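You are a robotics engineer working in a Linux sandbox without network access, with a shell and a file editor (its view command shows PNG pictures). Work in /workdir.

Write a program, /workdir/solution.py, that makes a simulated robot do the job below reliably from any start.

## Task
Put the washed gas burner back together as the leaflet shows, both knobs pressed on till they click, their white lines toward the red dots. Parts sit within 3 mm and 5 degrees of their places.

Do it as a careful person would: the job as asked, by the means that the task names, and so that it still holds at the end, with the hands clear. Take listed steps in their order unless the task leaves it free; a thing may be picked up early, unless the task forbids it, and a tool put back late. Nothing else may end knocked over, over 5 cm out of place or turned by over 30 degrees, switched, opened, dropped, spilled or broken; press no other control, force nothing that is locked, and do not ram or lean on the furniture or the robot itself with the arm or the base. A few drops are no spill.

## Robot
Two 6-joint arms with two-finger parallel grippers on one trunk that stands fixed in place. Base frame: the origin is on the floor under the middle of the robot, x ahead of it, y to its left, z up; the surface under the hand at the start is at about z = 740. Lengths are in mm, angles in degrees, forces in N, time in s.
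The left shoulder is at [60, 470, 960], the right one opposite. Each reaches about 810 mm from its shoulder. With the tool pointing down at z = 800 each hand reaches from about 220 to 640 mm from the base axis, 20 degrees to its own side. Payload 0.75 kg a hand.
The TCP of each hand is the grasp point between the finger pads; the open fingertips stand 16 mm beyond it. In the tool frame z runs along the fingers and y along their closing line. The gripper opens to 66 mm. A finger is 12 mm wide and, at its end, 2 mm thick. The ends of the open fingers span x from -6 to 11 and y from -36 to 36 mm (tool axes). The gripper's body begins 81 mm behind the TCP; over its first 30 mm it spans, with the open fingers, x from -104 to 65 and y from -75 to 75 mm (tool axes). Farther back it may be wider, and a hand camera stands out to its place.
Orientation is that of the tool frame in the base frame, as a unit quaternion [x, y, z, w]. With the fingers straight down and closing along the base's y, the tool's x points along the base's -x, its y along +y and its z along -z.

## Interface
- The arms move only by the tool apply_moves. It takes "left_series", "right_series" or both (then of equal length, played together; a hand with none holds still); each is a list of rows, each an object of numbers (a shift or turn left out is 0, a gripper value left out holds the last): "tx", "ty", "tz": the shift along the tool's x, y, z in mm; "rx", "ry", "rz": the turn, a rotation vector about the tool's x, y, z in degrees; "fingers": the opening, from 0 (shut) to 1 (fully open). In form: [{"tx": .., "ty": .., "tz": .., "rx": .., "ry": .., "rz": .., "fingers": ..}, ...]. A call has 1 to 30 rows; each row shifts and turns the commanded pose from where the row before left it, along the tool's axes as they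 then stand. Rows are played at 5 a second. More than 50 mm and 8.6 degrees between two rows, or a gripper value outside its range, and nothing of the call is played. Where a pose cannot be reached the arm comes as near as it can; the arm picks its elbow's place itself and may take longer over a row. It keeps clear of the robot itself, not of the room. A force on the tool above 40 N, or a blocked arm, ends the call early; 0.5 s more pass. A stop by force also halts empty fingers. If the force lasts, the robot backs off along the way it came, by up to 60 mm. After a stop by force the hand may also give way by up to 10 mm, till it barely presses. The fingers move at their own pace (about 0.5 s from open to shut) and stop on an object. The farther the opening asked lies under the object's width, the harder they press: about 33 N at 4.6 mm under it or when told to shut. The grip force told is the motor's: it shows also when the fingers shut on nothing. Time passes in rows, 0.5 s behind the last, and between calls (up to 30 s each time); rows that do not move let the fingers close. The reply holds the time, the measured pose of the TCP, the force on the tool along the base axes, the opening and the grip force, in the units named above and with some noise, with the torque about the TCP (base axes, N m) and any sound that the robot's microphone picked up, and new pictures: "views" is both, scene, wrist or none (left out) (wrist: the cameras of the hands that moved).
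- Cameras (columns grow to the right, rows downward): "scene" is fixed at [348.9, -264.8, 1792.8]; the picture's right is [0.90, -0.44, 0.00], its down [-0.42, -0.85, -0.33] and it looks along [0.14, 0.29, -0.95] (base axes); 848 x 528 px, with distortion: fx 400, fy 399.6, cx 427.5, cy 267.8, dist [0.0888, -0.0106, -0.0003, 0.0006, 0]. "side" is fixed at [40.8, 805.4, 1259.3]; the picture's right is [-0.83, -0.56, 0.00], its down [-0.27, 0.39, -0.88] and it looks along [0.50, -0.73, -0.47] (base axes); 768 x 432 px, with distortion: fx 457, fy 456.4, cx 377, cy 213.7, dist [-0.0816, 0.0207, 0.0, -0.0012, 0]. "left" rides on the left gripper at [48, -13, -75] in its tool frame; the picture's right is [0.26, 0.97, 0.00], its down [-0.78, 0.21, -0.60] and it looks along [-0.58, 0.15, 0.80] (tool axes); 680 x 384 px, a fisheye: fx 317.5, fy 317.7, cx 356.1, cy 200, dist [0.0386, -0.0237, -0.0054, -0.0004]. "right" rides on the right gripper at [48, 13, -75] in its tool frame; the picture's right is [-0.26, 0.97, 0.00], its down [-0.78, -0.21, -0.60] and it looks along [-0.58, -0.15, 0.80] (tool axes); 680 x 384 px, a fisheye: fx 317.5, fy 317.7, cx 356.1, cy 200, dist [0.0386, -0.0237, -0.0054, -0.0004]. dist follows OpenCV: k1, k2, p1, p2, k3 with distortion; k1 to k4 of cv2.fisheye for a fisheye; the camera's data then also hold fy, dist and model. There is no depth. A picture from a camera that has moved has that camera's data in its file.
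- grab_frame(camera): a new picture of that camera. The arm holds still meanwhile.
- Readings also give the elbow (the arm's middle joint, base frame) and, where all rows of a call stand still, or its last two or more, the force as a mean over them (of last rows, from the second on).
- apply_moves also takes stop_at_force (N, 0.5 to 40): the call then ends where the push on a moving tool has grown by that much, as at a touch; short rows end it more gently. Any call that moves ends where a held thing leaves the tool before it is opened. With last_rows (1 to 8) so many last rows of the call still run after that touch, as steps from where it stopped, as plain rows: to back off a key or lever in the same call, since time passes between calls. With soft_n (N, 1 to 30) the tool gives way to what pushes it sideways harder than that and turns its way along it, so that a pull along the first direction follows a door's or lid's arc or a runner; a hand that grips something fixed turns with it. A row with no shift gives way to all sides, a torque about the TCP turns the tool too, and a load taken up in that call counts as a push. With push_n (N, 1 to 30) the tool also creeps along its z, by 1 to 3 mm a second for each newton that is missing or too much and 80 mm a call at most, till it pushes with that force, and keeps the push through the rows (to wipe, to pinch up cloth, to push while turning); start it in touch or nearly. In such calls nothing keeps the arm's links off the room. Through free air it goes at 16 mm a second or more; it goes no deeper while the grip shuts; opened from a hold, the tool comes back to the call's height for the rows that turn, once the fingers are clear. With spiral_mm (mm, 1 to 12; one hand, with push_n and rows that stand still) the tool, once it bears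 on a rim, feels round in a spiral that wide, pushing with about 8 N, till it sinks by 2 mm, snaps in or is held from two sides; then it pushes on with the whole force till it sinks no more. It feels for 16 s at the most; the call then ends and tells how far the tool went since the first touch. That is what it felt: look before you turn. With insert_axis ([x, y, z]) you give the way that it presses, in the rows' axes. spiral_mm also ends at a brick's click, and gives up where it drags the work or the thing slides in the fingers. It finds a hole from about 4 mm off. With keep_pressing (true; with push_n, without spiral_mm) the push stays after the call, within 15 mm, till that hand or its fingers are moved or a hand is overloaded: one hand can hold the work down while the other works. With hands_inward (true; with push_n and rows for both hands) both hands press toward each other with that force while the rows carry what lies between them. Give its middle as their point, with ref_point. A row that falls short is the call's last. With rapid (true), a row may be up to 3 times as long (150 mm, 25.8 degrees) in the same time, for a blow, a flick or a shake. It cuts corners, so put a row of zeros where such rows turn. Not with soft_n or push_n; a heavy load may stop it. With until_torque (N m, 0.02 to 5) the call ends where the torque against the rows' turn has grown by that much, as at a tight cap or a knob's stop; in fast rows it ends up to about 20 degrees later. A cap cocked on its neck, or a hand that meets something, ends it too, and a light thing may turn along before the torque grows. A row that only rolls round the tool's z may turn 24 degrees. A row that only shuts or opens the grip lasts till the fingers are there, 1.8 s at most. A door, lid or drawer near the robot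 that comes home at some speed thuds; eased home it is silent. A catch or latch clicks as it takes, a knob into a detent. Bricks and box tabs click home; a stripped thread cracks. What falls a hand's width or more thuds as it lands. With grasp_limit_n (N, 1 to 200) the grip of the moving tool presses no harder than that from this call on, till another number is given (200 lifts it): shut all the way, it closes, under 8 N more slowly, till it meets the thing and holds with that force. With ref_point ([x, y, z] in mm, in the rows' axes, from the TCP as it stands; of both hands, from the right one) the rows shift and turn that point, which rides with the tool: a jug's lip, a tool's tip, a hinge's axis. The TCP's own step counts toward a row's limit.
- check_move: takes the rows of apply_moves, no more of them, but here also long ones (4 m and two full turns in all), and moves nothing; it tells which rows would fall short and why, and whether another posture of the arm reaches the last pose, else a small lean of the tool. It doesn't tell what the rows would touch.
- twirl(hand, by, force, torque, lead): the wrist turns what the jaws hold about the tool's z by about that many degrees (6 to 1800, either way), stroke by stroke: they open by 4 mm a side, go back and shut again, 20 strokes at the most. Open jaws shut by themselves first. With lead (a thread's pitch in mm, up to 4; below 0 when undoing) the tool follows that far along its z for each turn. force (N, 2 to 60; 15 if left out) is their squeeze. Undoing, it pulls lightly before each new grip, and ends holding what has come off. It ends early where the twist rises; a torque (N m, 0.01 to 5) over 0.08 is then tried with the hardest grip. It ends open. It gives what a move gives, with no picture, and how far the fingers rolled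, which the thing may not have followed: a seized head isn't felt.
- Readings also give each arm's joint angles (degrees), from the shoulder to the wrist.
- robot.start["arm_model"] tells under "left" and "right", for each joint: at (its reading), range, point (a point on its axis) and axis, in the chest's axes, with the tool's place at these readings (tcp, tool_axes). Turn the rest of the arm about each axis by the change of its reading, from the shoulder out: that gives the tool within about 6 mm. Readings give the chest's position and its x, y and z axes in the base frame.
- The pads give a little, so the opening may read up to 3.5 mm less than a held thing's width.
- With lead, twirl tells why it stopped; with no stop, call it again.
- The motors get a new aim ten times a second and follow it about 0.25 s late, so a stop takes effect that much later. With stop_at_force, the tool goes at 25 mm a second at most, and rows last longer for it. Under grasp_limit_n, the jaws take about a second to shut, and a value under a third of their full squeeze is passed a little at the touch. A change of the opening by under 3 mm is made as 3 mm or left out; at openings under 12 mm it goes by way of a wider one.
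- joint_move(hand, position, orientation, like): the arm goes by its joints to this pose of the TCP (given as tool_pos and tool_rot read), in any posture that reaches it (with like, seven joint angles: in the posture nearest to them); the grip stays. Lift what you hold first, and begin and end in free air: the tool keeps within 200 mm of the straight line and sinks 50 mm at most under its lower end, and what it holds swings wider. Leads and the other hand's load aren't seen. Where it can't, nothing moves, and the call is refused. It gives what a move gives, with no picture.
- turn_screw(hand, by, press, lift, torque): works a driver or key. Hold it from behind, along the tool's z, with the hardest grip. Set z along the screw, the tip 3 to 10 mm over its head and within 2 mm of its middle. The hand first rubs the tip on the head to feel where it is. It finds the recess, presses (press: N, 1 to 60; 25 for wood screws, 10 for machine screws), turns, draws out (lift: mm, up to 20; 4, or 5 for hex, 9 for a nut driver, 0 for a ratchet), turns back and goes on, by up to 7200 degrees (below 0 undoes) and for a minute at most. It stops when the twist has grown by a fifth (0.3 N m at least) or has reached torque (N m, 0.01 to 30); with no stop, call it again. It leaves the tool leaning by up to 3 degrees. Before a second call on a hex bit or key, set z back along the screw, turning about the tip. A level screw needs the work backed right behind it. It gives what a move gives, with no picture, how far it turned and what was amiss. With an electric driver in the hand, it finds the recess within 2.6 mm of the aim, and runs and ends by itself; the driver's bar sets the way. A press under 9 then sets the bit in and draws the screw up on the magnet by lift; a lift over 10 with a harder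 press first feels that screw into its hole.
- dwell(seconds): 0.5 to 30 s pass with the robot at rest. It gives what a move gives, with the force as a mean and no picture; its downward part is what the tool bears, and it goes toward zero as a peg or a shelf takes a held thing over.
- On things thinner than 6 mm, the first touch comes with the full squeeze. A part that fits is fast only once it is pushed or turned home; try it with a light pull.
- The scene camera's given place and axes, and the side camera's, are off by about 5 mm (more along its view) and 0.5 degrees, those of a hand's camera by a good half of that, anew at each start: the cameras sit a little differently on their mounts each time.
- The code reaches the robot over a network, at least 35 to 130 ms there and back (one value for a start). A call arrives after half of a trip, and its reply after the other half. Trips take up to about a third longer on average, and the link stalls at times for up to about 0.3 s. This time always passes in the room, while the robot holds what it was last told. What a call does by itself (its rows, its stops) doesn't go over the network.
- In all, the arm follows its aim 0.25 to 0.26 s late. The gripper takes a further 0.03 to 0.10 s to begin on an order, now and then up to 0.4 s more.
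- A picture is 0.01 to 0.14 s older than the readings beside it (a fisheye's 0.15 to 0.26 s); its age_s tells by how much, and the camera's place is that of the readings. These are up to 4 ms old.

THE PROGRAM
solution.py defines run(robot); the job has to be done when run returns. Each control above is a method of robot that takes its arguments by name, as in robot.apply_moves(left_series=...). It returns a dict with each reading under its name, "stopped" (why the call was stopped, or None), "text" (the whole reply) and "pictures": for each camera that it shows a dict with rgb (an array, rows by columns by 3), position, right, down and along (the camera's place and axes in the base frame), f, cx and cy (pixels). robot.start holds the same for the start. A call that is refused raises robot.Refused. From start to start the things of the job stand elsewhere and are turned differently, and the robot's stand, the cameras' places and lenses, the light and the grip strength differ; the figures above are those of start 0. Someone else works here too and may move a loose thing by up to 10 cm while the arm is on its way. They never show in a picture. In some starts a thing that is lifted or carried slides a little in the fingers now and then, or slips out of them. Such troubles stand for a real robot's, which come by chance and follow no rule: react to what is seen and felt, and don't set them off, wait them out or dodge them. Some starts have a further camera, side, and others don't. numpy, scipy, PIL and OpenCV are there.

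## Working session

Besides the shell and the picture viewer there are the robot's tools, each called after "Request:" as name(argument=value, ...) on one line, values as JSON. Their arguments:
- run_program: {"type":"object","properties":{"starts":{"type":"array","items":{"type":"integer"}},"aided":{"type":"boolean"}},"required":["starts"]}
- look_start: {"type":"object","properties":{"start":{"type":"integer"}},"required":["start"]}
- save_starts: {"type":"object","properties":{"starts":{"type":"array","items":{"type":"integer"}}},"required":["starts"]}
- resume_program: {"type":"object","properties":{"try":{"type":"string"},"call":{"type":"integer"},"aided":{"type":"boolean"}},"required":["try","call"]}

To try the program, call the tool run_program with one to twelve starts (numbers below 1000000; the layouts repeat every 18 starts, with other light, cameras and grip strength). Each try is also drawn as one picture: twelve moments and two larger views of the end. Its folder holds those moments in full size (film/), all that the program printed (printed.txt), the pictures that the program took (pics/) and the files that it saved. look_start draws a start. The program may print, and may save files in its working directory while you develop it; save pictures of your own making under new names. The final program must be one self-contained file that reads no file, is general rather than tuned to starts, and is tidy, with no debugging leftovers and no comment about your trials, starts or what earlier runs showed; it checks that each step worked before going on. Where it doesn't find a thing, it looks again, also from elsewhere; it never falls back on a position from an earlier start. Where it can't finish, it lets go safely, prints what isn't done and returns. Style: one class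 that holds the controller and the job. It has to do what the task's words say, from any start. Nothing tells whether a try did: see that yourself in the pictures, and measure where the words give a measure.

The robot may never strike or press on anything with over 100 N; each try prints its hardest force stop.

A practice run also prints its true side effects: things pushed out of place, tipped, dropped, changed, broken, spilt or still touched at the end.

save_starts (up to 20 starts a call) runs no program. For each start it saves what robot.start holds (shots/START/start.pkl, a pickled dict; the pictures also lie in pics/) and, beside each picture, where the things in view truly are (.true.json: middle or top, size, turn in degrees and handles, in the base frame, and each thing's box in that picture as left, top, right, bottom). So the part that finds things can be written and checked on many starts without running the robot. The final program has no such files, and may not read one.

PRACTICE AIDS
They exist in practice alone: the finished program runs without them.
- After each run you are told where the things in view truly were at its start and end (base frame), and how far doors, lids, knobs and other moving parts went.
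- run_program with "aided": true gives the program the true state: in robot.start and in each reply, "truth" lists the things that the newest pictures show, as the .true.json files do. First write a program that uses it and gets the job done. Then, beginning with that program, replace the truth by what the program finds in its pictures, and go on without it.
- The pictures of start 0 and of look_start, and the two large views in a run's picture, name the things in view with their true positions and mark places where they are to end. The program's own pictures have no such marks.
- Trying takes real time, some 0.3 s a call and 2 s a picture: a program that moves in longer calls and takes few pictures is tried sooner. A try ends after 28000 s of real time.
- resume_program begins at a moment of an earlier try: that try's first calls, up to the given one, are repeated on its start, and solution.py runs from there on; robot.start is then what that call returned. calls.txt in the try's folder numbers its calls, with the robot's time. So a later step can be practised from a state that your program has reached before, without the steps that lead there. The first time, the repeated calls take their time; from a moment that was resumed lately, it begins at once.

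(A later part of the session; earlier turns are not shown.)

```bash
cd /workdir && wc -l src/*.py && cat src/d_job.py
```

```text
  178 src/a_geometry.py
  190 src/b_shapes.py
  308 src/c_vision.py
  905 src/d_job.py
    2 src/e_run.py
 1583 total
# -------------------------------------------------------------------------------------------- job

ROW = ('tx', 'ty', 'tz', 'rx', 'ry', 'rz')
FULL_OPENING = 66.0
DOWN = np.array([0, 0, -1.0])
STRIDE = 3.0           # one step of a slow approach
DITHER = np.array([0, 0, 0, 0, 0, 1.0])   # a brief roll makes the robot heed a very small step
HOVER = 14             # the gap under a part at the last look before it goes in
REGRASP = 4.0          # what one more grasp costs in a plan
MEETING = shift(380, 0, 1070)   # where a part goes from hand to hand
STANDOFF = 80          # how far from their grasps the hands start and end that
SIDES = {'left': 1, 'right': -1}
PARKED = {'left': shift(290, 620, 1010) @ pointing(30, 0),
          'right': shift(290, -620, 1010) @ pointing(-30, 0)}

# What is calibrated: for each arm six joint offsets and the twist of its camera, then the base.
ARM_SIGMAS = [1, 1, 1, 3, 3, 3, 2.5, 2.5, 4, 0.35, 0.35, 0.35]
BASE_SIGMAS = [25, 25, 0.7, 5]
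VIEW_SIGMAS = [0.3, 0.3, 0.3, 0.08, 0.08, 0.08]   # what is left unexplained in each picture

BODY_POINTS = cloud(BASE_BODY + GAS_INLET, 10)
BASE_POINTS = np.vstack([cloud(BASE, 5), BODY_POINTS[BODY_POINTS[:, 2] > -45]])
RIM_POINTS, HOLDER_POINTS = cloud(TRAY_RIM, 4), cloud(HOLDER)
LEAFLET_POINTS, STAND_POINTS = cloud(LEAFLET, 20), cloud(ROBOT_STAND, 20)

# The leaflet's order: each kind of part with its seat in the base's axes.
STEPS = [(BOWL, np.eye(4)), *((TUBE, at) for at in NOZZLES), (HEAD, shift(0, 0, 12)),
         (RING, shift(0, 0, 47.3)), (CROWN, shift(0, 0, 47.3)), (CAP, shift(0, 0, 66)),
         *((PRONG, at) for at in SOCKETS), *((KNOB, at) for at in SPINDLES)]

# Each kind, how many there are, and the tray (left or right) about which they are sought first.
STOCK = [(BOWL, 1, 0), (HEAD, 1, 0), (TUBE, 2, 0), (KNOB, 2, 0),
         (RING, 1, 1), (PRONG, 4, 1), (CROWN, 1, 1), (CAP, 1, 1)]


class Setback(Exception):
    """A step did not work out."""


class BurnerJob:
    """Calibrates both arms on the burner's base, then fits the parts one by one."""

    def __init__(self, robot):
        self.robot = robot
        self.arms = [self._new_arm(name, first) for name, first in (('left', 0), ('right', 12))]
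        self.state = np.r_[np.zeros(24), 500, 0, PLATE, 0]
        self.cov = np.diag(np.array(2 * ARM_SIGMAS + BASE_SIGMAS, float) ** 2)
        self.prior, self.views = None, []
        self.scene_fix = np.eye(4)
        self.trays, self.leaflet = [], None
        self.parts, self.pass_tables = [], {}
        self.clicked = False

    def _new_arm(self, name, first):
        start = self.robot.start
        arm = Record(name=name, joint_slots=np.s_[first:first + 6],
                     camera_slots=np.s_[first + 6:first + 12], middle=np.zeros(6), held=None,
                     adrift=False)
        self._read(arm, start)
        arm.command = arm.joints
        arm.mount = between(forward(name, arm.joints), camera_pose(start['pictures'][name]))
        return arm

    # ---------------------------------------------------------------------------------- the robot

    @staticmethod
    def _read(arm, reply):
        """Takes over the readings; the joint angles are sharpened by the tool's finer one."""
        arm.angles = list(reply[arm.name + '_joint angles'])
        joints = np.delete(arm.angles, 2) * JOINT_SIGNS[arm.name]
        rates = jacobian(arm.name, joints)[:3]
        miss = reply[arm.name + '_tool_pos'] - forward(arm.name, joints)[:3, 3]
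        arm.joints = joints + rates.T @ np.linalg.solve(rates @ rates.T + 6 * np.eye(3), miss)
        arm.opening = reply[arm.name + '_opening']
        arm.push = reply[arm.name + '_contact_force'][2]

    def _tool(self, arm, joints=None):
        joints = arm.joints if joints is None else joints
        return forward(arm.name, joints + self.state[arm.joint_slots])

    def _joints(self, arm, tool):
        return backward(arm.name, tool) - self.state[arm.joint_slots]

    def _mount(self, arm):
        return arm.mount @ twist(self.state[arm.camera_slots])

    def _miss(self, arm, goal, point):
        """How far a point that rides with the tool is from where the tool's goal puts it."""
        return (goal - self._tool(arm))[:3] @ np.r_[point, 1]

    def _play(self, arm, commands, opening=None, rest=1):
        """Sends the arm through these joint commands and minds what it holds."""
        chain = [arm.command]
        for command in commands:
            step = untwist(between(*forward(arm.name, np.array([chain[-1], command]))))
            pieces = int(max(np.linalg.norm(step[:3]) / 46, np.linalg.norm(step[3:]) / 8)) + 1
            chain += list(np.linspace(chain[-1], command, pieces + 1)[1:])
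        poses = forward(arm.name, np.array(chain + [chain[-1]] * rest))
        rows = [dict(zip(ROW, step)) for step in untwist(between(poses[:-1], poses[1:])).tolist()]
        if opening is not None:
            rows[len(commands) // 3]['fingers'] = float(np.clip(opening / FULL_OPENING, 0, 1))
        for first in range(0, len(rows), 30):
            try:
                reply = self.robot.apply_moves(**{arm.name + '_series': rows[first:first + 30]})
            except self.robot.Refused as refusal:
                arm.command, arm.adrift = arm.joints, True
                raise Setback(f'a move of the {arm.name} arm was refused ({refusal})') from None
            self._read(arm, reply)
            self.clicked |= 'snap' in reply['text']
            halted = reply['stopped'] or 'out of reach' in reply['text']
            arm.command, arm.adrift = arm.joints if halted else chain[-1], arm.adrift or halted
            self._mind_load(arm, reply)
            if halted:
                short = untwist(between(forward(arm.name, arm.joints), poses[-1]))
                if reply['stopped'] or (np.abs(short) > (25, 25, 25, 6, 6, 6)).any():
                    raise Setback(f'the {arm.name} arm was halted ({reply["stopped"] or "reach"})')
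                break

    def _mind_load(self, arm, reply):
        part = arm.held
        if part:
            part.pose = self._tool(arm) @ part.grip
            if arm.opening < 0.4 * part.hold.width or 'left the tool' in (reply['stopped'] or ''):
                arm.held, part.dropped = None, True
                part.pose = self._grounded(part.kind, part.pose)
                raise Setback(f'the {part.kind.name} slipped out of the hand')

    @staticmethod
    def _learn(arm, moved):
        """Notes by how much each joint's command leads it when its friction pulls neither way."""
        lag = arm.command - arm.joints
        stuck = np.clip(arm.middle, lag - JOINT_PLAY, lag + JOINT_PLAY)
        arm.middle = np.where(np.abs(moved) > 0.08, lag - np.sign(moved) * JOINT_PLAY, stuck)

    def _follow(self, arm, path, opening=None):
        """Moves along a path of joint angles, each command led ahead by the joint's friction."""
        path = np.vstack([arm.joints, path])
        steps = untwist(between(*(forward(arm.name, ends) for ends in (path[:-1], path[1:]))))
        length = np.r_[0, np.cumsum(np.maximum(np.linalg.norm(steps[:, :3], axis=1) / 36,
                                               np.linalg.norm(steps[:, 3:], axis=1) / 7) + 1e-9)]
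        eased = 1 - np.cos(np.linspace(0, np.pi, int(1.57 * length[-1] + 0.8) + 2))
        path = np.array([np.interp(eased / 2 * length[-1], length, q) for q in path.T]).T
        lag, way, turned_at, commands = arm.command - arm.joints, np.zeros(6), path[0], []
        for k in range(1, len(path)):
            ahead = path[min(k + 2, len(path) - 1)] - path[k - 1]
            turning = (np.abs(ahead) > 0.025) & (np.sign(ahead) != way)
            turned_at = np.where(turning, path[k - 1], turned_at)
            way = np.where(turning, np.sign(ahead), way)
            lag = np.where(turning, arm.middle + way * JOINT_PLAY, lag)
            commands += [path[0] + lag, path[1] + lag] if k == 1 else [path[k] + lag]
        self._play(arm, commands, opening)
        say('   move', arm.name, len(commands), 'miss', (self._tool(arm) - self._tool(arm, path[-1]))[:3, 3], 'dq', arm.joints - path[-1], 'mid', arm.middle)  #D
        if arm.adrift:
            self._command(arm, commands[-1])
        else:
            moved = arm.joints - turned_at
            self._learn(arm, moved * (moved * way > 0))

    def _command(self, arm, joints):
        """Sets the command outright, which makes it known exactly again."""
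        goal = forward(arm.name, joints)
        spin = Rotation.from_matrix(goal[:3, :3]).as_quat()
        try:
            reply = self.robot.joint_move(hand=arm.name, position=goal[:3, 3].tolist(),
                                          orientation=spin.tolist(), like=arm.angles)
        except self.robot.Refused:
            return
        self._read(arm, reply)
        arm.command, arm.adrift = arm.joints if reply['stopped'] else joints, False
        self._mind_load(arm, reply)

    def _straight(self, arm, start, goal):
        """Joint angles along the straight way between two tool poses."""
        step = untwist(between(start, goal))
        return self._joints(arm, start @ twist(np.linspace(0, 1, 9)[1:, None] * step))

    def _move(self, arm, goal):
        self._follow(arm, self._straight(arm, self._tool(arm), goal))

    def _nudge(self, arm, goal, point):
        """One small step toward a goal, in which the place of a point on the tool counts most.

        The elbow is left alone where it can be, because its friction makes the height jump.
        """
        rates = jacobian(arm.name, arm.joints + self.state[arm.joint_slots], point)
        spin = untwist(goal @ np.linalg.inv(self._tool(arm)))[3:]
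        miss = np.r_[self._miss(arm, goal, point), spin]
        weights = np.array([1, 1, 1, 0.3, 0.3, 0.3])
        for elbow in (0, 1):
            used = weights[:, None] * rates * (1, 1, elbow, 1, 1, 1)
            step = np.linalg.solve(used.T @ used + 0.02 * np.eye(6), used.T @ (weights * miss))
            if np.linalg.norm(weights * (miss - rates @ step)) < 0.4:
                break
        step *= np.abs(step) > 0.02 + 0.07 * JOINT_PLAY
        command = arm.joints + step + arm.middle + np.sign(step) * JOINT_PLAY
        self._play(arm, [command + DITHER, command], rest=0)

    def _creep(self, arm, goal, point, way, within):
        """Moves a point that rides with the tool along a line to its goal, in corrected steps.

        Returns whether it got there; it gives up where something holds it back.
        """
        free, stalled, spare = arm.middle, 0.0, 8
        miss = self._miss(arm, goal, point)
        for _ in range(40):
            ahead, before = miss @ way, arm.joints
            spare -= ahead < STRIDE
            slack = within * (1 + 0.25 * max(4 - spare, 0))
            if np.hypot(*miss[:2]) < slack and abs(miss[2]) < 0.8 + slack or spare < 0:
                break
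            step = min(ahead, STRIDE)
            self._nudge(arm, shift((step - ahead) * way) @ goal, point)
            self._learn(arm, arm.joints - before)
            miss = self._miss(arm, goal, point)
            stalled = max(stalled + step - 1.5 * (ahead - miss @ way), 0) if step > 0 else 0
            say('   creep', miss, 'stalled', float(stalled), 'push', arm.push, 'dq', arm.joints - before)  #D
            if stalled > 8 or (stalled > 2 and arm.push > 6.5):
                arm.middle = free
                return False
            if stalled == 0 and arm.push < 4:
                free = arm.middle
        return np.linalg.norm(miss) < 4

    def _press(self, arm, goal, point, limit):
        """Lowers a point that rides with the tool till it bears, or clicks. Returns its height.

        The limit tells, for a height above the goal, how many mm the command may run ahead.
        """
        height, stalled, self.clicked = -self._miss(arm, goal, point)[2], 0.0, False
        for k in range(50):
            if k == 0:
                self._nudge(arm, shift(0, 0, height - STRIDE) @ goal, point)
            else:
                step = self._joints(arm, shift(STRIDE * DOWN) @ self._tool(arm)) - arm.joints
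                self._play(arm, [arm.command + step], rest=0)
            before, height = height, -self._miss(arm, goal, point)[2]
            stalled = max(stalled + STRIDE - 1.5 * (before - height), 0)
            say('   press', -self._miss(arm, goal, point), 'stalled', float(stalled), 'push', arm.push)  #D
            if self.clicked or height < -10 or arm.push > 30:
                break
            if stalled > limit(height) + (0 if arm.push > 4 else 5):
                break
        return height

    def _raised(self, arm, tool, height):
        """The tool pose lifted to a height, and drawn in as far as its reach then asks."""
        lifted = shift(0, 0, max(height - tool[2, 3], 0)) @ tool
        wrist = lifted[:3, 3] - HAND_LENGTH * lifted[:3, 2] - SHOULDERS[arm.name]
        excess = np.hypot(*wrist[:2]) - np.sqrt(max(597 ** 2 - wrist[2] ** 2, 0))
        return shift(*-unit(wrist[:2]) * max(excess, 0), 0) @ lifted

    def _travel(self, arm, goal, opening=None):
        """Goes up, across and down to a tool pose, high enough to clear everything."""
        start, points = self._tool(arm), self._obstacles(arm.held)
        load = arm.held and (arm.held.grip, arm.held.kind.low, arm.held.kind.high)
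        wide = max(arm.opening, opening or 0)
        best = None
        for lift in (0, 25, 50, 80, 120, 170):
            height = max(start[2, 3], goal[2, 3]) + lift
            up, over = self._raised(arm, start, height), self._raised(arm, goal, height)
            across = np.linspace(self._joints(arm, up), self._joints(arm, over), 24)
            tools = self._tool(arm, across)
            gap = np.minimum(clearance(tools, points, 0, wide, load), self._headroom(tools, wide))
            if best is None or gap.min() > best + 3:
                best = gap.min()
                path = [self._straight(arm, start, up), across, self._straight(arm, over, goal)]
            if best > 25:
                break
        self._follow(arm, np.clip(np.vstack(path), LOWEST_JOINTS - 4, HIGHEST_JOINTS + 2), opening)

    def _park(self, *arms):
        """Takes the arms out of the way."""
        for arm in arms:
            goal = PARKED[arm.name]
            if np.linalg.norm((forward(arm.name, arm.joints) - goal)[:3, 3]) > 40:
                arm.adrift = arm.adrift or not arm.held
                self._travel(arm, self._tool(arm, backward(arm.name, goal)),
                             None if arm.held else FULL_OPENING)

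    def _other(self, arm):
        return self.arms[arm is self.arms[0]]

    # ----------------------------------------------------------------------------------- the room

    @property
    def base(self):
        return shift(self.state[24:27]) @ turn('z', self.state[27])
< truncated lines 295-633 >
...kind.holds])
        stages = np.array([tools, tools @ backs, shift(0, 0, lift) @ tools])
        costs = np.array([strain(self._joints(arm, stages)).max(0) for arm in self.arms])
        costs += (tilt(tools @ turn('x', 180)) / 50) ** 2
        for row, hold in enumerate(kind.holds):
            which = costs[:, row].min(0) < np.inf
            if which.any():
                gaps = np.min([clearance(stage[row, which], points, hold.width, hold.opening)
                               for stage in stages]
                              + [self._headroom(tools[row, which], hold.opening) + 3], 0)
                costs[:, row, which] += np.where(
                    gaps > 0.5, 4 * ramp(gaps, 16, 2.5) ** 2 + 20 * ramp(gaps, 2.5, 0.5), np.inf)
        return costs

    @staticmethod
    def _standoff(arm, tools):
        return shift(0, SIDES[arm.name] * 60, 0) @ tools @ shift(0, 0, -STANDOFF)

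    def _pass_table(self, kind):
        """For each left and right grasp, the cost of holding a part with both, and its pose then."""
        if kind.name not in self.pass_tables:
            grasps = kind.grasps.reshape(-1, 4, 4)
            poses = np.tile(MEETING, (1500, 1, 1))
            poses[:, :3, :3] = Rotation.random(len(poses), random_state=0).as_matrix()
            poses = poses @ shift(-(kind.low + kind.high) / 2)
            left, right = (np.array([self._meeting_strain(arm, poses @ grasp) for grasp in grasps])
                           for arm in self.arms)
            best = np.array([(row + right).argmin(1) for row in left])
            costs = np.take_along_axis(left, best, 1) + np.take_along_axis(right, best.T, 1).T
            gaps = np.zeros(costs.shape)
            for k, grasp in enumerate(grasps):
                hold = kind.holds[k // len(kind.spins)]
                hand = apply(grasp, hand_points(hold.width + 6))
                others = np.flatnonzero((costs[k] < np.inf) | (costs[:, k] < np.inf))
                rows = others // len(kind.spins)
                for width, opening in {(other.width, other.opening) for other in kind.holds}:
                    some = others[[kind.holds[row].width == width for row in rows]]
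                    if len(some):
                        gaps[k, some] = np.min([
                            clearance(grasps[some] @ shift(0, 0, -back), hand, width, opening)
                            for back in (0, 40)], 0)
            gaps = np.minimum(gaps, gaps.T)
            costs += np.where(gaps > 6, 4 * ramp(gaps, 25, 6) ** 2, np.inf)
            self.pass_tables[kind.name] = costs + REGRASP, poses, best
        return self.pass_tables[kind.name]

    def _meeting_strain(self, arm, tools):
        """How awkward it is to hold a part for the other hand; each has to keep to its side."""
        costs = np.full(len(tools), np.inf, np.float32)
        fair = (tools[:, 1, 2] * SIDES[arm.name] < -0.35) & (tools[:, 2, 2] < 0.2)
        stages = np.array([tools[fair], self._standoff(arm, tools[fair])])
        costs[fair] = strain(self._joints(arm, stages)).max(0) / 2
        return costs

    def _plan(self, part, seat):
        """The next move on the cheapest way to the seat: to pick, to pass or to put the part."""
        kind, grasps = part.kind, part.kind.grasps.copy()
        holder = next((k for k, arm in enumerate(self.arms) if arm.held is part), None)
        if holder is not None:
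            row, column = divmod(part.grasp, len(kind.spins))
            grasps[row] = kind.spins @ np.linalg.inv(part.grip @ kind.spins[column])
        stations = [(seat, kind.entry)]
        tables = [self._handling(part, grasps, seat, kind.entry + HOVER)]
        tolls, risks = (np.repeat(column, len(kind.spins))
                        for column in zip(*((hold.toll, hold.risk) for hold in kind.holds)))
        tolls, risks = tolls + part.spurned, risks + part.spurned
        if holder is None:
            picking = self._handling(part, grasps, part.pose, 35).reshape(2, -1) + risks
        for effort in range(3):
            if effort == 1 and kind is not PRONG:
                turns = range(0, 360, 45) if kind in KEYED else (0,)
                stations += [(part.home @ turn('z', angle), 0) for angle in turns]
                tables += [self._handling(part, grasps, pose, HOVER) for pose, _ in stations[1:]]
            putting = np.array(tables)
            if kind not in KEYED:
                putting[...] = putting.min(3, keepdims=True)
            putting = putting.reshape(len(tables), 2, -1)
            passing = self._pass_table(kind)[0] if effort == 2 else np.full((1, 1), np.inf)
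            onward = putting[0] + tolls
            for _ in range(3):
                taking = onward + risks
                resting = [(table.reshape(2, -1) + taking).min() + REGRASP for table in tables[1:]]
                passes = np.array([passing + taking[1], passing.T + taking[0]])
                options = np.array([putting[0] + tolls, *map(np.add, putting[1:], resting),
                                    np.broadcast_to(passes.min(2), onward.shape)])
                onward = options.min(0)
            cost = (picking + onward).min() if holder is None else onward[holder, part.grasp]
            if cost < (9 if effort == 0 or kind is PRONG else np.inf):
                break
        if cost == np.inf:
            raise Setback(f'no grasp takes the {kind.name} to its place')
        if holder is None:
            hand, grasp = np.unravel_index((picking + onward).argmin(), onward.shape)
            return Record(act=self._pick, arm=self.arms[hand], grasp=grasp, cost=cost)
        arm, choice = self.arms[holder], options[:, holder, part.grasp].argmin()
        if choice == len(stations):
            grasp = passes[holder, part.grasp].argmin()
            _, poses, best = self._pass_table(kind)
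            pose = poses[best[(part.grasp, grasp) if holder == 0 else (grasp, part.grasp)]]
            return Record(act=self._pass, arm=self._other(arm), grasp=grasp, pose=pose, cost=cost)
        pose, entry = stations[choice]
        if kind not in KEYED:
            pose = pose @ kind.spins[tables[choice][holder, row].argmin()] @ kind.spins[column].T
        return Record(act=self._set_down if choice else self._put, arm=arm, grasp=part.grasp,
                      pose=pose, cost=cost)

    def _spurn(self, part, move):
        """Makes the grasp of a move that went wrong, and those like it, dearer in later plans."""
        grasps = part.kind.grasps.reshape(-1, 4, 4)
        apart = untwist(between(grasps[move.grasp], grasps)) / (15, 15, 15, 25, 25, 25)
        part.spurned[int(move.arm is self.arms[1])] += 4 * np.exp(-np.sum(apart ** 2, 1))

    def _choose(self, kind, seat):
        """The loose part of a kind that is the easiest to bring to a seat."""
        def cost(part):
            try:
                return self._plan(part, self.base @ seat).cost
            except Setback:
                return np.inf

        loose = [part for part in self.parts if part.kind is kind and part.seat is None]
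        loose = [part for part in loose if part.touched] or loose
        return min(loose, key=cost) if len(loose) > 1 else loose[0]

    # ----------------------------------------------------------------------------------- handling

    def _close_on(self, arm, part, grasp):
        """Brings the open fingers from before a part to one of its grasps and shuts them."""
        kind = part.kind
        hold = kind.holds[grasp // len(kind.spins)]
        goal = part.pose @ kind.grasps.reshape(-1, 4, 4)[grasp]
        self._move(arm, shift(0, 0, 2) @ goal @ shift(0, 0, 10 - hold.approach))
        closed = self._creep(arm, goal, PAD[:3, 3], goal[:3, 2], 0.9)
        if closed:
            self._play(arm, [], 0, rest=3)
            closed = max(hold.width - 4.5, 0.4 * hold.width) < arm.opening < hold.width + 1.5
            say('closed', arm.opening, hold.width)  #D
        if not closed:
            self._withdraw(arm, hold, hold.approach)
            raise Setback(f'the fingers did not close on the {kind.name}')
        slip = untwist(between(self._tool(arm), goal)) * (1, 0, 1, 0, 1, 0)
        part.grip = twist(slip) @ between(goal, part.pose)
        part.grasp, part.hold, part.touched, arm.held = grasp, hold, True, part

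    def _withdraw(self, arm, hold, distance):
        """Eases off, opens the fingers and draws them straight back."""
        self._play(arm, [arm.joints + arm.middle])
        arm.held = None
        self._play(arm, [], hold.opening, rest=2)
        self._move(arm, self._tool(arm) @ shift(0, 0, -distance))

    def _pick(self, part, move):
        arm, kind = move.arm, part.kind
        row, column = divmod(move.grasp, len(kind.spins))
        hold, before = kind.holds[row], part.pose
        self._park(self._other(arm))
        goal = part.pose @ kind.grasps[row, column] @ shift(0, 0, -hold.approach)
        self._travel(arm, goal, hold.opening)
        if not self._measure(part, self._look(arm)) or np.linalg.norm((part.pose - before)[:3, 3]) > 6:
            raise Setback(f'the {kind.name} is no longer where it was')
        self._close_on(arm, part, move.grasp)
        start = self._tool(arm)
        if kind is PRONG or part.pose[2, 3] > PLATE - 10:
            self._creep(arm, shift(0, 0, 18) @ start, part.grip[:3, 3], -DOWN, 2)
        self._move(arm, shift(0, 0, 35) @ start)
        self._measure_held(arm, self._look(arm))

    def _pass(self, part, move):
        taker, giver, kind = move.arm, self._other(move.arm), part.kind
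        self._travel(giver, move.pose @ np.linalg.inv(part.grip))
        self._measure_held(giver, self._look(giver))
        row, column = divmod(move.grasp, len(kind.spins))
        goal, hold = part.pose @ kind.grasps[row, column], part.hold
        self._travel(taker, self._standoff(taker, goal), kind.holds[row].opening)
        leaver = taker
        try:
            self._move(taker, goal @ shift(0, 0, -STANDOFF))
            part.pose = self._tool(giver) @ part.grip
            self._close_on(taker, part, move.grasp)
            giver.held, leaver = None, giver
            self._withdraw(giver, hold, STANDOFF)
        finally:
            self._move(leaver, shift(0, SIDES[leaver.name] * 60, 0) @ self._tool(leaver) @ shift(0, 0, -10))
            self._park(leaver)
        self._measure_held(taker, self._look(taker))

    def _set_down(self, part, move):
        """Stands the part on the spot that it came from."""
        arm = move.arm
        self._travel(arm, shift(0, 0, HOVER) @ move.pose @ np.linalg.inv(part.grip))
        self._measure_held(arm, self._look(arm))
        self._press(arm, move.pose @ np.linalg.inv(part.grip), part.grip[:3, 3], lambda height: 2)
        self._withdraw(arm, part.hold, part.hold.approach)
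        self._suppose(part, self._grounded(part.kind, shift(part.pose[:3, 3]) @ turn('z', heading(part.pose))))
        self._locate(part)

    def _put(self, part, move):
        """Lowers the part into its seat; where it bears on a rim, lifts it and tries close by."""
        arm, kind, planned = move.arm, part.kind, part.grip
        seat, entry, misses = between(self.base, move.pose), kind.entry, []
        home = min(0.45 * entry, 6.5)

        def limit(height):
            if kind is KNOB and height < home:
                return 40
            return 4 if height < 2 or (kind is PRONG and height > entry - 4) else 8

        self._travel(arm, shift(0, 0, entry + HOVER) @ move.pose @ np.linalg.inv(part.grip))
        for _ in range(10):
            picture = self._look(arm)
            base = self._measure_base(picture)
            self._measure_held(arm, picture)
            if tilt(between(planned, part.grip)) > 7:
                return
            place = (self.base if base is None else base) @ seat
            doubt = (place[:2, :3] @ part.cov[:3, :3] @ place[:2, :3].T)
            goal = shift(*likeliest(2 * doubt + 1.5 * np.eye(2), misses), 0) @ place @ np.linalg.inv(part.grip)
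            foot = part.grip[:3, 3]
            self._creep(arm, shift(0, 0, entry + 3) @ goal, foot, DOWN, 0.6)
            height = self._press(arm, goal, foot, limit)
            say('inserted', len(misses), untwist(between(place, part.pose)), self.clicked)  #D
            if self.clicked if kind is KNOB else height < home:
                self._withdraw(arm, part.hold, part.hold.approach)
                if not self._sits(part, seat, self._look(arm)):
                    raise Setback(f'the {kind.name} does not sit right')
                part.seat = seat
                return
            misses.append((part.pose - place)[:2, 3])
            self._move(arm, shift(0, 0, entry + HOVER - height) @ self._tool(arm))
        raise Setback(f'the {kind.name} does not go in')

    # -------------------------------------------------------------------------------- the whole job

    def _prepare(self):
        """Finds everything with the scene camera, then calibrates both arms on the base."""
        picture = self._overview()
        self._find_base(picture)
        self._find_fixtures(picture)
        self._survey(picture)
        seen = self.base
        for arm in self.arms[::-1]:
            self._calibrate(arm)
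        say('state', self.state)  #D
        fix = self.scene_fix = self.base @ np.linalg.inv(seen)
        self.trays, self.leaflet = [fix @ pose for pose in self.trays], fix @ self.leaflet
        for part in self.parts:
            part.pose, part.home = fix @ part.pose, fix @ part.home

    def _fit_part(self, kind, seat):
        """Brings a part of a kind to a seat, and starts afresh after each setback."""
        for attempts_left in range(7, -1, -1):
            part, move = next((arm.held for arm in self.arms if arm.held), None), None
            try:
                if part is None:
                    part = self._choose(kind, seat)
                    self._locate(part)
                for _ in range(12):
                    move = self._plan(part, self.base @ seat)
                    say('MOVE', kind.name, move.act.__name__, move.arm.name, move.cost, move.grasp, tilt(kind.grasps.reshape(-1, 4, 4)[move.grasp] @ turn('x', 180)), 'q', move.arm.joints)  #D
                    move.act(part, move)
                    if part.seat is not None:
                        return
                raise Setback(f'the {kind.name} keeps shifting in the hand')
            except Setback as setback:
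                say('SETBACK', setback)  #D
                if not attempts_left:
                    raise
                if move is not None:
                    self._spurn(part, move)

    def run(self):
        self._prepare()
        checkpoint(self, 'prepared')  #D
        self.assemble()

    def assemble(self, first=0):
        for number, (kind, seat) in list(enumerate(STEPS))[first:]:
            self._fit_part(kind, seat)
            checkpoint(self, number)  #D
        self._park(*self.arms)
```

```bash
cd /workdir && cat src/e_run.py && cat dev/build.py && cat dev/n
```

```text
def run(robot):
    BurnerJob(robot).run()
import sys,glob,re
mode=sys.argv[1] if len(sys.argv)>1 else 'dev'
parts=[open(f).read().strip('\n') for f in sorted(glob.glob('/workdir/src/[a-e]_*.py'))]
s='\n\n\n'.join(parts)+'\n'
if mode=='final':
    s=''.join(l for l in s.splitlines(True) if not l.rstrip().endswith('#D'))
else:
    s+='\n\n'+open('/workdir/dev/tail.py').read()
    for a in sys.argv[2:]:
        s+='\n'+(open(a).read() if a.endswith('.py') else a)+'\n'
open('/workdir/solution.py','w').write(s)
compile(s,'solution.py','exec'); print(mode,len(s.splitlines()),'lines')
#!/bin/bash
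d=$(ls -d /workdir/runs/${1}* | tail -1); grep -v '^ *File\|^    [a-z~^]\| move ' $d/notes.txt | sed 's/  */ /g' | cut -c1-170
```

```bash
cd /workdir && sed -n 290,636p src/d_job.py
```

```text
    def holders(self):
        return [part.home for part in self.parts if part.kind is PRONG]

    def _floor(self, points):
        """The height of what lies under each point: the plate, a tray or the table."""
        heights = np.full(points.shape[:-1], TABLE)
        for pose, mesh, top in [*((tray, TRAY[0], TRAY_FLOOR) for tray in self.trays),
                                (self.base, BASE_BODY[0], PLATE)]:
            own = apply(np.linalg.inv(pose), points)[..., :2]
            inside = (own > mesh.points.min(0)[:2]) & (own < mesh.points.max(0)[:2])
            heights[inside.all(-1)] = top
        return heights + self.state[26] - PLATE

    def _grounded(self, kind, pose):
        """The pose moved up or down till the part rests on what lies under it."""
        points = apply(pose, kind.skin.data)
        return shift(0, 0, self._floor(points.mean(0)[None])[0] - points[:, 2].min()) @ pose

    def _headroom(self, tools, opening):
        """How far the hand stays above the floor; the fingertips may come 8 mm closer."""
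        corners = apply(tools, hand_corners(opening))
        heights = corners[..., 2] - self._floor(corners)
        heights[:, -4:] += 8 * (heights[:, -4:] > 0.8)
        return heights.min(1)

    def _obstacles(self, part=None, pose=None):
        """Points on all that is in the way but the part and, at a pose, what seats it there."""
        others = [other for other in self.parts if other is not part]
        seats = np.vstack([apply(self.base, BASE_POINTS),
                           *(apply(holder, HOLDER_POINTS) for holder in self.holders),
                           *(apply(other.pose, other.kind.points) for other in others
                             if other.seat is not None)])
        if pose is not None:
            gaps, _ = part.kind.skin.query(apply(np.linalg.inv(pose), seats), distance_upper_bound=6)
            seats = seats[gaps > 5]
        clouds = [STAND_POINTS, seats, *(apply(tray, RIM_POINTS) for tray in self.trays),
                  *(apply(other.pose, other.kind.points) for other in others if other.seat is None)]
        if self.leaflet is not None:
            clouds.append(apply(self.leaflet, LEAFLET_POINTS))
        return np.vstack(clouds)

    def _screens(self, thing=None):
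        """The shapes that may hide a thing, or the base if no thing is named."""
        screens = [(part.kind.shape[:1], part.pose) for part in self.parts
                   if part is not thing and not part.dropped]
        if thing is not None:
            screens += [(BASE_BODY + BASE[:5], self.base), *((HOLDER, at) for at in self.holders)]
        return screens

    # ------------------------------------------------------------------------------------ looking

    def _look(self, arm):
        shot = self.robot.grab_frame(camera=arm.name)['pictures'][arm.name]
        picture = develop(shot, self._tool(arm) @ self._mount(arm))
        mask_fingers(picture, self._mount(arm), arm.opening)
        picture.arm, picture.joints = arm, arm.joints
        return picture

    def _overview(self):
        self._park(*self.arms)
        shot = self.robot.grab_frame(camera='scene')['pictures']['scene']
        return develop(shot, self.scene_fix @ camera_pose(shot))

    def _viewpoints(self, arm, target, distance, margin=22, aim=0):
        """Tool poses from which the hand's camera faces a point, and how awkward each is."""
        turns = np.array([pointing(yaw, lean) for yaw in range(0, 360, 20)
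                          for lean in (-35, -20, -5, 10, 25, 40)])
        sights = (turns @ self._mount(arm) @ turn('x', aim))[:, :3]
        tools = shift(target - distance * sights[..., 2] - sights[..., 3]) @ turns
        costs = strain(self._joints(arm, tools))
        gaps = np.minimum(clearance(tools, self._obstacles(), 0, FULL_OPENING),
                          self._headroom(tools, FULL_OPENING))
        return tools, np.where(gaps > margin, costs, np.inf)

    def _look_down(self, pose, distance, sight=(0, 0, 1)):
        """A picture of a place, taken by the hand that best looks along a way given in its axes."""
        choices = []
        for arm in self.arms:
            tools, costs = self._viewpoints(arm, pose[:3, 3], distance, aim=18)
            sights = (between(pose, tools) @ self._mount(arm) @ turn('x', 18))[:, :3, 2]
            costs += 4 * np.linalg.norm(np.abs(sights) - sight, axis=1)
            costs += np.abs(self._joints(arm, tools) - arm.joints)[:, 5] / 150
            costs += np.linalg.norm(pose[:3, 3] - SHOULDERS[arm.name]) / 50
            choices.append((np.inf if arm.held else costs.min(), arm, tools[costs.argmin()]))
        cost, arm, tool = min(choices, key=lambda choice: choice[0])
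        if cost == np.inf:
            return None
        self._park(self._other(arm))
        self._travel(arm, tool, FULL_OPENING)
        return self._look(arm)

    def _base_views(self, arm, joints):
        """The base's pose in a camera's axes, and how it changes with the calibrated values."""
        states = self.state + 1e-3 * np.vstack([np.zeros(28), np.eye(28)])
        cameras = (forward(arm.name, joints + states[:, arm.joint_slots]) @ arm.mount
                   @ twist(states[:, arm.camera_slots]))
        views = between(cameras, shift(states[:, 24:27]) @ turn('z', states[:, 27]))
        return views[0], untwist(between(views[0], views[1:])).T / 1e-3

    def _measure_base(self, picture, search=0):
        """Measures the base in a hand's picture and refines the calibration with it.

        Returns the base's pose as this picture shows it, or None where it does not show it.
        """
        view, rates = self._base_views(picture.arm, picture.joints)
        noise = spread(VIEW_SIGMAS, np.linalg.inv(view))
        cov, start, screens = rates @ self.cov @ rates.T + noise, None, self._screens()
        if search:
            stances = shift(0, 0, self.state[26]) @ turn('z', self.state[27] + np.arange(-9, 10, 3))
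            places = scan(picture, BASE, stances, self.state[24:26], (search, search), 4, 1)
            if not places:
                return None
            start = match_marks(picture, BASE, self.base, cov, places[0][1], screens)
        result = fit(picture, BASE, self.base, cov, start, screens, (3, 2, 1.5))
        say('base', picture.arm.name, result.quality, result.count, untwist(between(self.base, result.pose)))  #D
        if result.quality < 0.5 or result.count < (120 if search else 25):
            return None
        soften = np.linalg.inv(np.eye(6) + result.info @ noise)
        seen = between(picture.pose, result.pose)
        self.views.append(Record(arm=picture.arm, joints=picture.joints, seen=seen,
                                 info=soften @ result.info, pull=soften @ result.pull))
        self._adjust()
        picture.pose = self._tool(picture.arm, picture.joints) @ self._mount(picture.arm)
        return picture.pose @ seen

    def _adjust(self):
        """Solves for the calibration that best explains all views of the base."""
        first, weight = self.prior
        for _ in range(3):
            info, pull = weight.copy(), weight @ (first - self.state)
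            for view in self.views:
                expected, rates = self._base_views(view.arm, view.joints)
                info += rates.T @ view.info @ rates
                pull += rates.T @ (view.info @ untwist(between(expected, view.seen)) + view.pull)
            step = np.linalg.solve(info, pull)
            self.state = self.state + step
            if np.abs(step).max() < 0.3:
                break
        self.cov = np.linalg.inv(info)

    def _calibrate(self, arm):
        """Looks at the base from well-spread orientations of the hand."""
        self._park(self._other(arm))
        used, good = [], 0
        for attempt in range(14):
            target = apply(self.base, np.array([(-55., 0, 0)]))[0]
            distance = (200, 250)[attempt % 2] if good else 270
            tools, costs = self._viewpoints(arm, target, distance, 25 if good > 1 else 45)
            if used:
                apart = [np.linalg.norm(untwist(between(tool, tools))[:, 3:], axis=1) for tool in used]
                costs -= np.minimum(np.min(apart, 0), 90) / 15
            if costs.min() < np.inf:
                used.append(tools[costs.argmin()])
                self._travel(arm, used[-1], FULL_OPENING)
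                good += self._measure_base(self._look(arm), 70 if good < 4 else 0) is not None
            if good == 7:
                return
        raise Setback(f'the {arm.name} camera does not find the base')

    def _measure(self, part, picture, least=0.5):
        """Refines a resting part's pose with a picture. Returns whether the picture shows it."""
        cov = part.cov + spread([1.5, 1.5, 0.5, 0.2, 0.2, 1])
        result = hunt(picture, part.kind.shape, part.pose, cov, self._screens(part))
        say('measure', part.kind.name, result.quality, result.count, result.pose[:3, 3], heading(result.pose), float(tilt(result.pose)), (result.pose - part.pose)[:3, 3])  #D
        if result.quality < least or result.count < 20:
            return False
        spin = 0 if part.kind in KEYED else heading(between(part.pose, result.pose))
        part.pose, part.cov = result.pose @ turn('z', -spin), result.cov
        return True

    def _measure_held(self, arm, picture):
        """Measures how the part sits in the hand; it is taken to have slid only where that shows."""
        part = arm.held
        part.pose, screens = self._tool(arm) @ part.grip, self._screens(part)
        pad, sway = np.linalg.inv(part.grip) @ PAD, 6 if part.kind in (BOWL, RING) else 1.5
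        part.cov = spread([1, 0.7, 1, sway / 2, 1.5, sway / 2], pad)
        best = fit(picture, part.kind.shape, part.pose, part.cov, None, screens)
        steady = best.quality  #D
        for scale in (1, 2.5):
            cov = spread([2 * scale, 0.8, 2 * scale, sway, 6 * scale, sway], pad)
            cov += spread([0, 0, 3 * scale, 0, 0, 0], np.linalg.inv(part.pose))
            slid = hunt(picture, part.kind.shape, part.pose, cov, screens)
            if slid.quality > best.quality + 0.1 * scale and slid.count > 0.6 * best.count:
                best = slid
            if best.quality > 0.65:
                break
        say('held', steady, best.quality, best.count, untwist(between(part.pose, best.pose)), 'opening', arm.opening)  #D
        if best.quality > 0.5 and best.count > 20:
            spin = 0 if part.kind in KEYED else heading(between(part.pose, best.pose))
            part.pose, part.cov = best.pose @ turn('z', -spin), best.cov
            part.grip = between(self._tool(arm), part.pose)

    def _sits(self, part, seat, picture):
        """Whether a picture shows the part on its seat. If it shows it elsewhere, that is noted."""
        kind, base = part.kind, self._measure_base(picture)
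        place, screens = (self.base if base is None else base) @ seat, self._screens(part)
        if kind not in KEYED:
            place = place @ turn('z', heading(between(place, part.pose)))
        best = fit(picture, kind.shape, place, spread([1, 1, 0.7, 1, 1, 2]), None, screens)
        steady = best.quality  #D
        for start in (place, part.pose):
            astray = hunt(picture, kind.shape, start, spread([4, 4, 5, 5, 5, 5]), screens)
            if astray.quality > best.quality + 0.15 and astray.count > 0.6 * best.count:
                best = astray
        off = between(place, best.pose)
        middle = (off - np.eye(4))[:3] @ np.r_[0, 0, kind.high[2] / 2, 1]
        say('sits', kind.name, steady, best.quality, best.count, middle, float(tilt(off)), heading(off))  #D
        if best.quality < 0.5 or best.count < 20:
            return False
        part.pose, part.cov = best.pose, spread([2, 2, 2, 2, 2, 2])
        return (np.linalg.norm(middle) < 3 and tilt(off) < 5
                and (kind not in KEYED or abs(heading(off)) < 5))

    # ------------------------------------------------------------------------------------ finding

    def _find_base(self, picture):
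        stances = shift(0, 0, PLATE) @ turn('z', np.arange(-20, 21, 5))
        _, pose = scan(picture, BASE, stances, (500, 0), (220, 280), 4, 1)[0]
        pose = fit(picture, BASE, pose, spread([5, 5, 0.01, 0.01, 0.01, 4]), reaches=(3, 2, 1.5)).pose
        self.state[24:] = *pose[:3, 3], heading(pose)
        self.prior = self.state.copy(), np.linalg.inv(self.cov)

    def _find_fixtures(self, picture):
        x, y = self.state[24:26]
        stances = shift(0, 0, TABLE) @ turn('z', np.arange(-15, 16, 3))
        self.trays = []
        for side in (1, -1):
            _, pose = scan(picture, TRAY, stances, (x - 20, y + side * 310), (130, 120), 5, 1)[0]
            self.trays.append(fit(picture, TRAY, pose, spread([8, 8, 0.1, 0.1, 0.1, 2]),
                                  others=[(BASE_BODY, self.base)]).pose)
        stances = shift(0, 0, TABLE + 2) @ turn('z', np.arange(-24, 25, 3))
        merit, pose = scan(picture, LEAFLET, stances, (x + 230, y), (80, 200), 8, 1)[0]
        self.leaflet = pose if merit > 0.4 else shift(x + 190, y, TABLE)

    def _sightings(self, part, picture, centre, extent, count):
        """Likely poses of a part within a rectangle, best first; known things are passed over."""
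        kind, places = part.kind, []
        for level in (TRAY_FLOOR, PLATE)[:1 + part.dropped]:
            for shape, stances in ((kind.marks, kind.upright), (kind.shape, kind.fallen)):
                if stances is kind.upright or part.dropped:
                    found = scan(picture, shape, shift(0, 0, level) @ stances, centre, extent, 3, 9)
                    places += [(merit, level, pose) for merit, pose in found]
        taken = [(self.base @ shift(122, -70, 0), 45),
                 *((other.pose @ shift((other.kind.low + other.kind.high) / 2), 15)
                   for other in self.parts if other is not part and other.known)]
        poses = []
        for _, level, pose in sorted(places, key=lambda place: -place[0]):
            middle = pose @ shift((kind.low + kind.high) / 2)
            if (abs(self._floor(middle[None, :3, 3])[0] - level) < 10
                    and all(np.linalg.norm((middle - at)[:2, 3]) > room for at, room in taken)):
                poses.append(self._grounded(kind, pose))
        return poses[:count]

    def _survey(self, picture):
        """Takes a first guess at each part's place from the scene camera."""
        for kind, count, tray in STOCK:
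            centre = self.trays[tray][:2, 3] + (50, 0)
            for _ in range(count):
                part = Record(kind=kind, seat=None, known=True, dropped=False, touched=False,
                              spurned=np.zeros((2, kind.grasps[..., 0, 0].size)))
                poses = self._sightings(part, picture, centre, (230, 200), 1)
                self._suppose(part, poses[0] if poses else self.trays[tray])
                part.home = part.pose
                self.parts.append(part)

    @staticmethod
    def _suppose(part, pose):
        """Gives a part a rough pose. A prong hangs a little to its arm's side in a holder."""
        if part.dropped:
            part.pose, part.cov = pose, spread([4, 4, 4, 5, 5, 8])
        elif part.kind is PRONG:
            part.pose, part.cov = pose @ shift(0, 0, 0.4) @ turn('y', -2.3), spread([5, 5, 0.7, 1, 1, 8])
        else:
            part.pose, part.cov = pose, spread([5, 5, 0.7, 0.3, 0.3, 8])

    def _take_stock(self, picture, centre, wanted):
        """Measures the tray and the loose parts about a place, and seeks those that have gone."""
        nearest = int(np.argmin([np.linalg.norm(tray[:2, 3] - centre) for tray in self.trays]))
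        for sigma in (10, 45):
            cov = spread([sigma, sigma, 0.3, 0.1, 0.1, 1.5])
            result = hunt(picture, TRAY, self.trays[nearest], cov, self._screens(TRAY))
            say('tray', result.quality, result.count, (result.pose - self.trays[nearest])[:2, 3])  #D
            if result.quality > 0.6 + sigma / 200 and result.count > 70:
                self.trays[nearest] = result.pose
                break
        near = [part for part in self.parts if part.seat is None and part is not wanted
                and np.linalg.norm(part.pose[:2, 3] - centre) < 110]
        for part in [wanted, *near]:
            part.known = not part.dropped and self._measure(part, picture)
        for part in [wanted, *near]:
            before = part.pose, part.cov
            for pose in [] if part.known else self._sightings(part, picture, centre, (130, 130), 4):
                self._suppose(part, pose)
                part.known = self._measure(part, picture, 0.68)
                if part.known:
                    break
                part.pose, part.cov = before
            part.dropped &= not part.known
            if part.known and not part.touched:
                part.home = self._grounded(part.kind, shift(part.pose[:3, 3]) @ turn('z', heading(part.pose)))

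    def _places(self, part):
        """Where to look for a part: where it was, where the scene camera suggests, then all over."""
        yield part.pose
        centre = self.state[24:26]
        for _ in range(2):
            yield from self._sightings(part, self._overview(), centre, (300, 560), 3)
            part.dropped = True
        for y, x in product((150, 300, 450, 0, -150, -300, -450), (340, 500, 660)):
            yield self._grounded(part.kind, shift(x, centre[1] + y, 0))

    def _locate(self, part):
        """Finds a part with a hand's camera, and measures it and what stands around it."""
        kind = part.kind
        for pose in self._places(part):
            for _ in range(2):
                spot = shift((pose @ shift((kind.low + kind.high) / 2))[:3, 3]) @ turn('z', heading(pose))
                sight = (0.45, 0.55, 0.7) if kind is PRONG and not part.dropped else (0, 0, 1)
                picture = self._look_down(spot, 160 + 0.6 * (kind.high - kind.low).max(), sight)
                if picture is None:
                    break
                self._take_stock(picture, spot[:2, 3], part)
                if not part.known:
                    break
                if np.linalg.norm((part.pose - pose)[:2, 3]) < 45:
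                    return
                pose = part.pose
        raise Setback(f'the {kind.name} is nowhere to be seen')

    # ----------------------------------------------------------------------------------- planning

    def _handling(self, part, grasps, pose, lift):
        """For each arm, the cost of each grasp of a part at a pose from which it is lifted."""
        kind, points = part.kind, self._obstacles(part, pose)
        points = points[np.linalg.norm(points - pose[:3, 3], axis=1) < 280]
        tools = pose @ grasps
        backs = shift([[(0, 0, -hold.approach)] for hold in kind.holds])
        stages = np.array([tools, tools @ backs, shift(0, 0, lift) @ tools])
        costs = np.array([strain(self._joints(arm, stages)).max(0) for arm in self.arms])
        costs += (tilt(tools @ turn('x', 180)) / 50) ** 2
        for row, hold in enumerate(kind.holds):
            which = costs[:, row].min(0) < np.inf
            if which.any():
                gaps = np.min([clearance(stage[row, which], points, hold.width, hold.opening)
                               for stage in stages]
                              + [self._headroom(tools[row, which], hold.opening) + 3], 0)
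                costs[:, row, which] += np.where(
```

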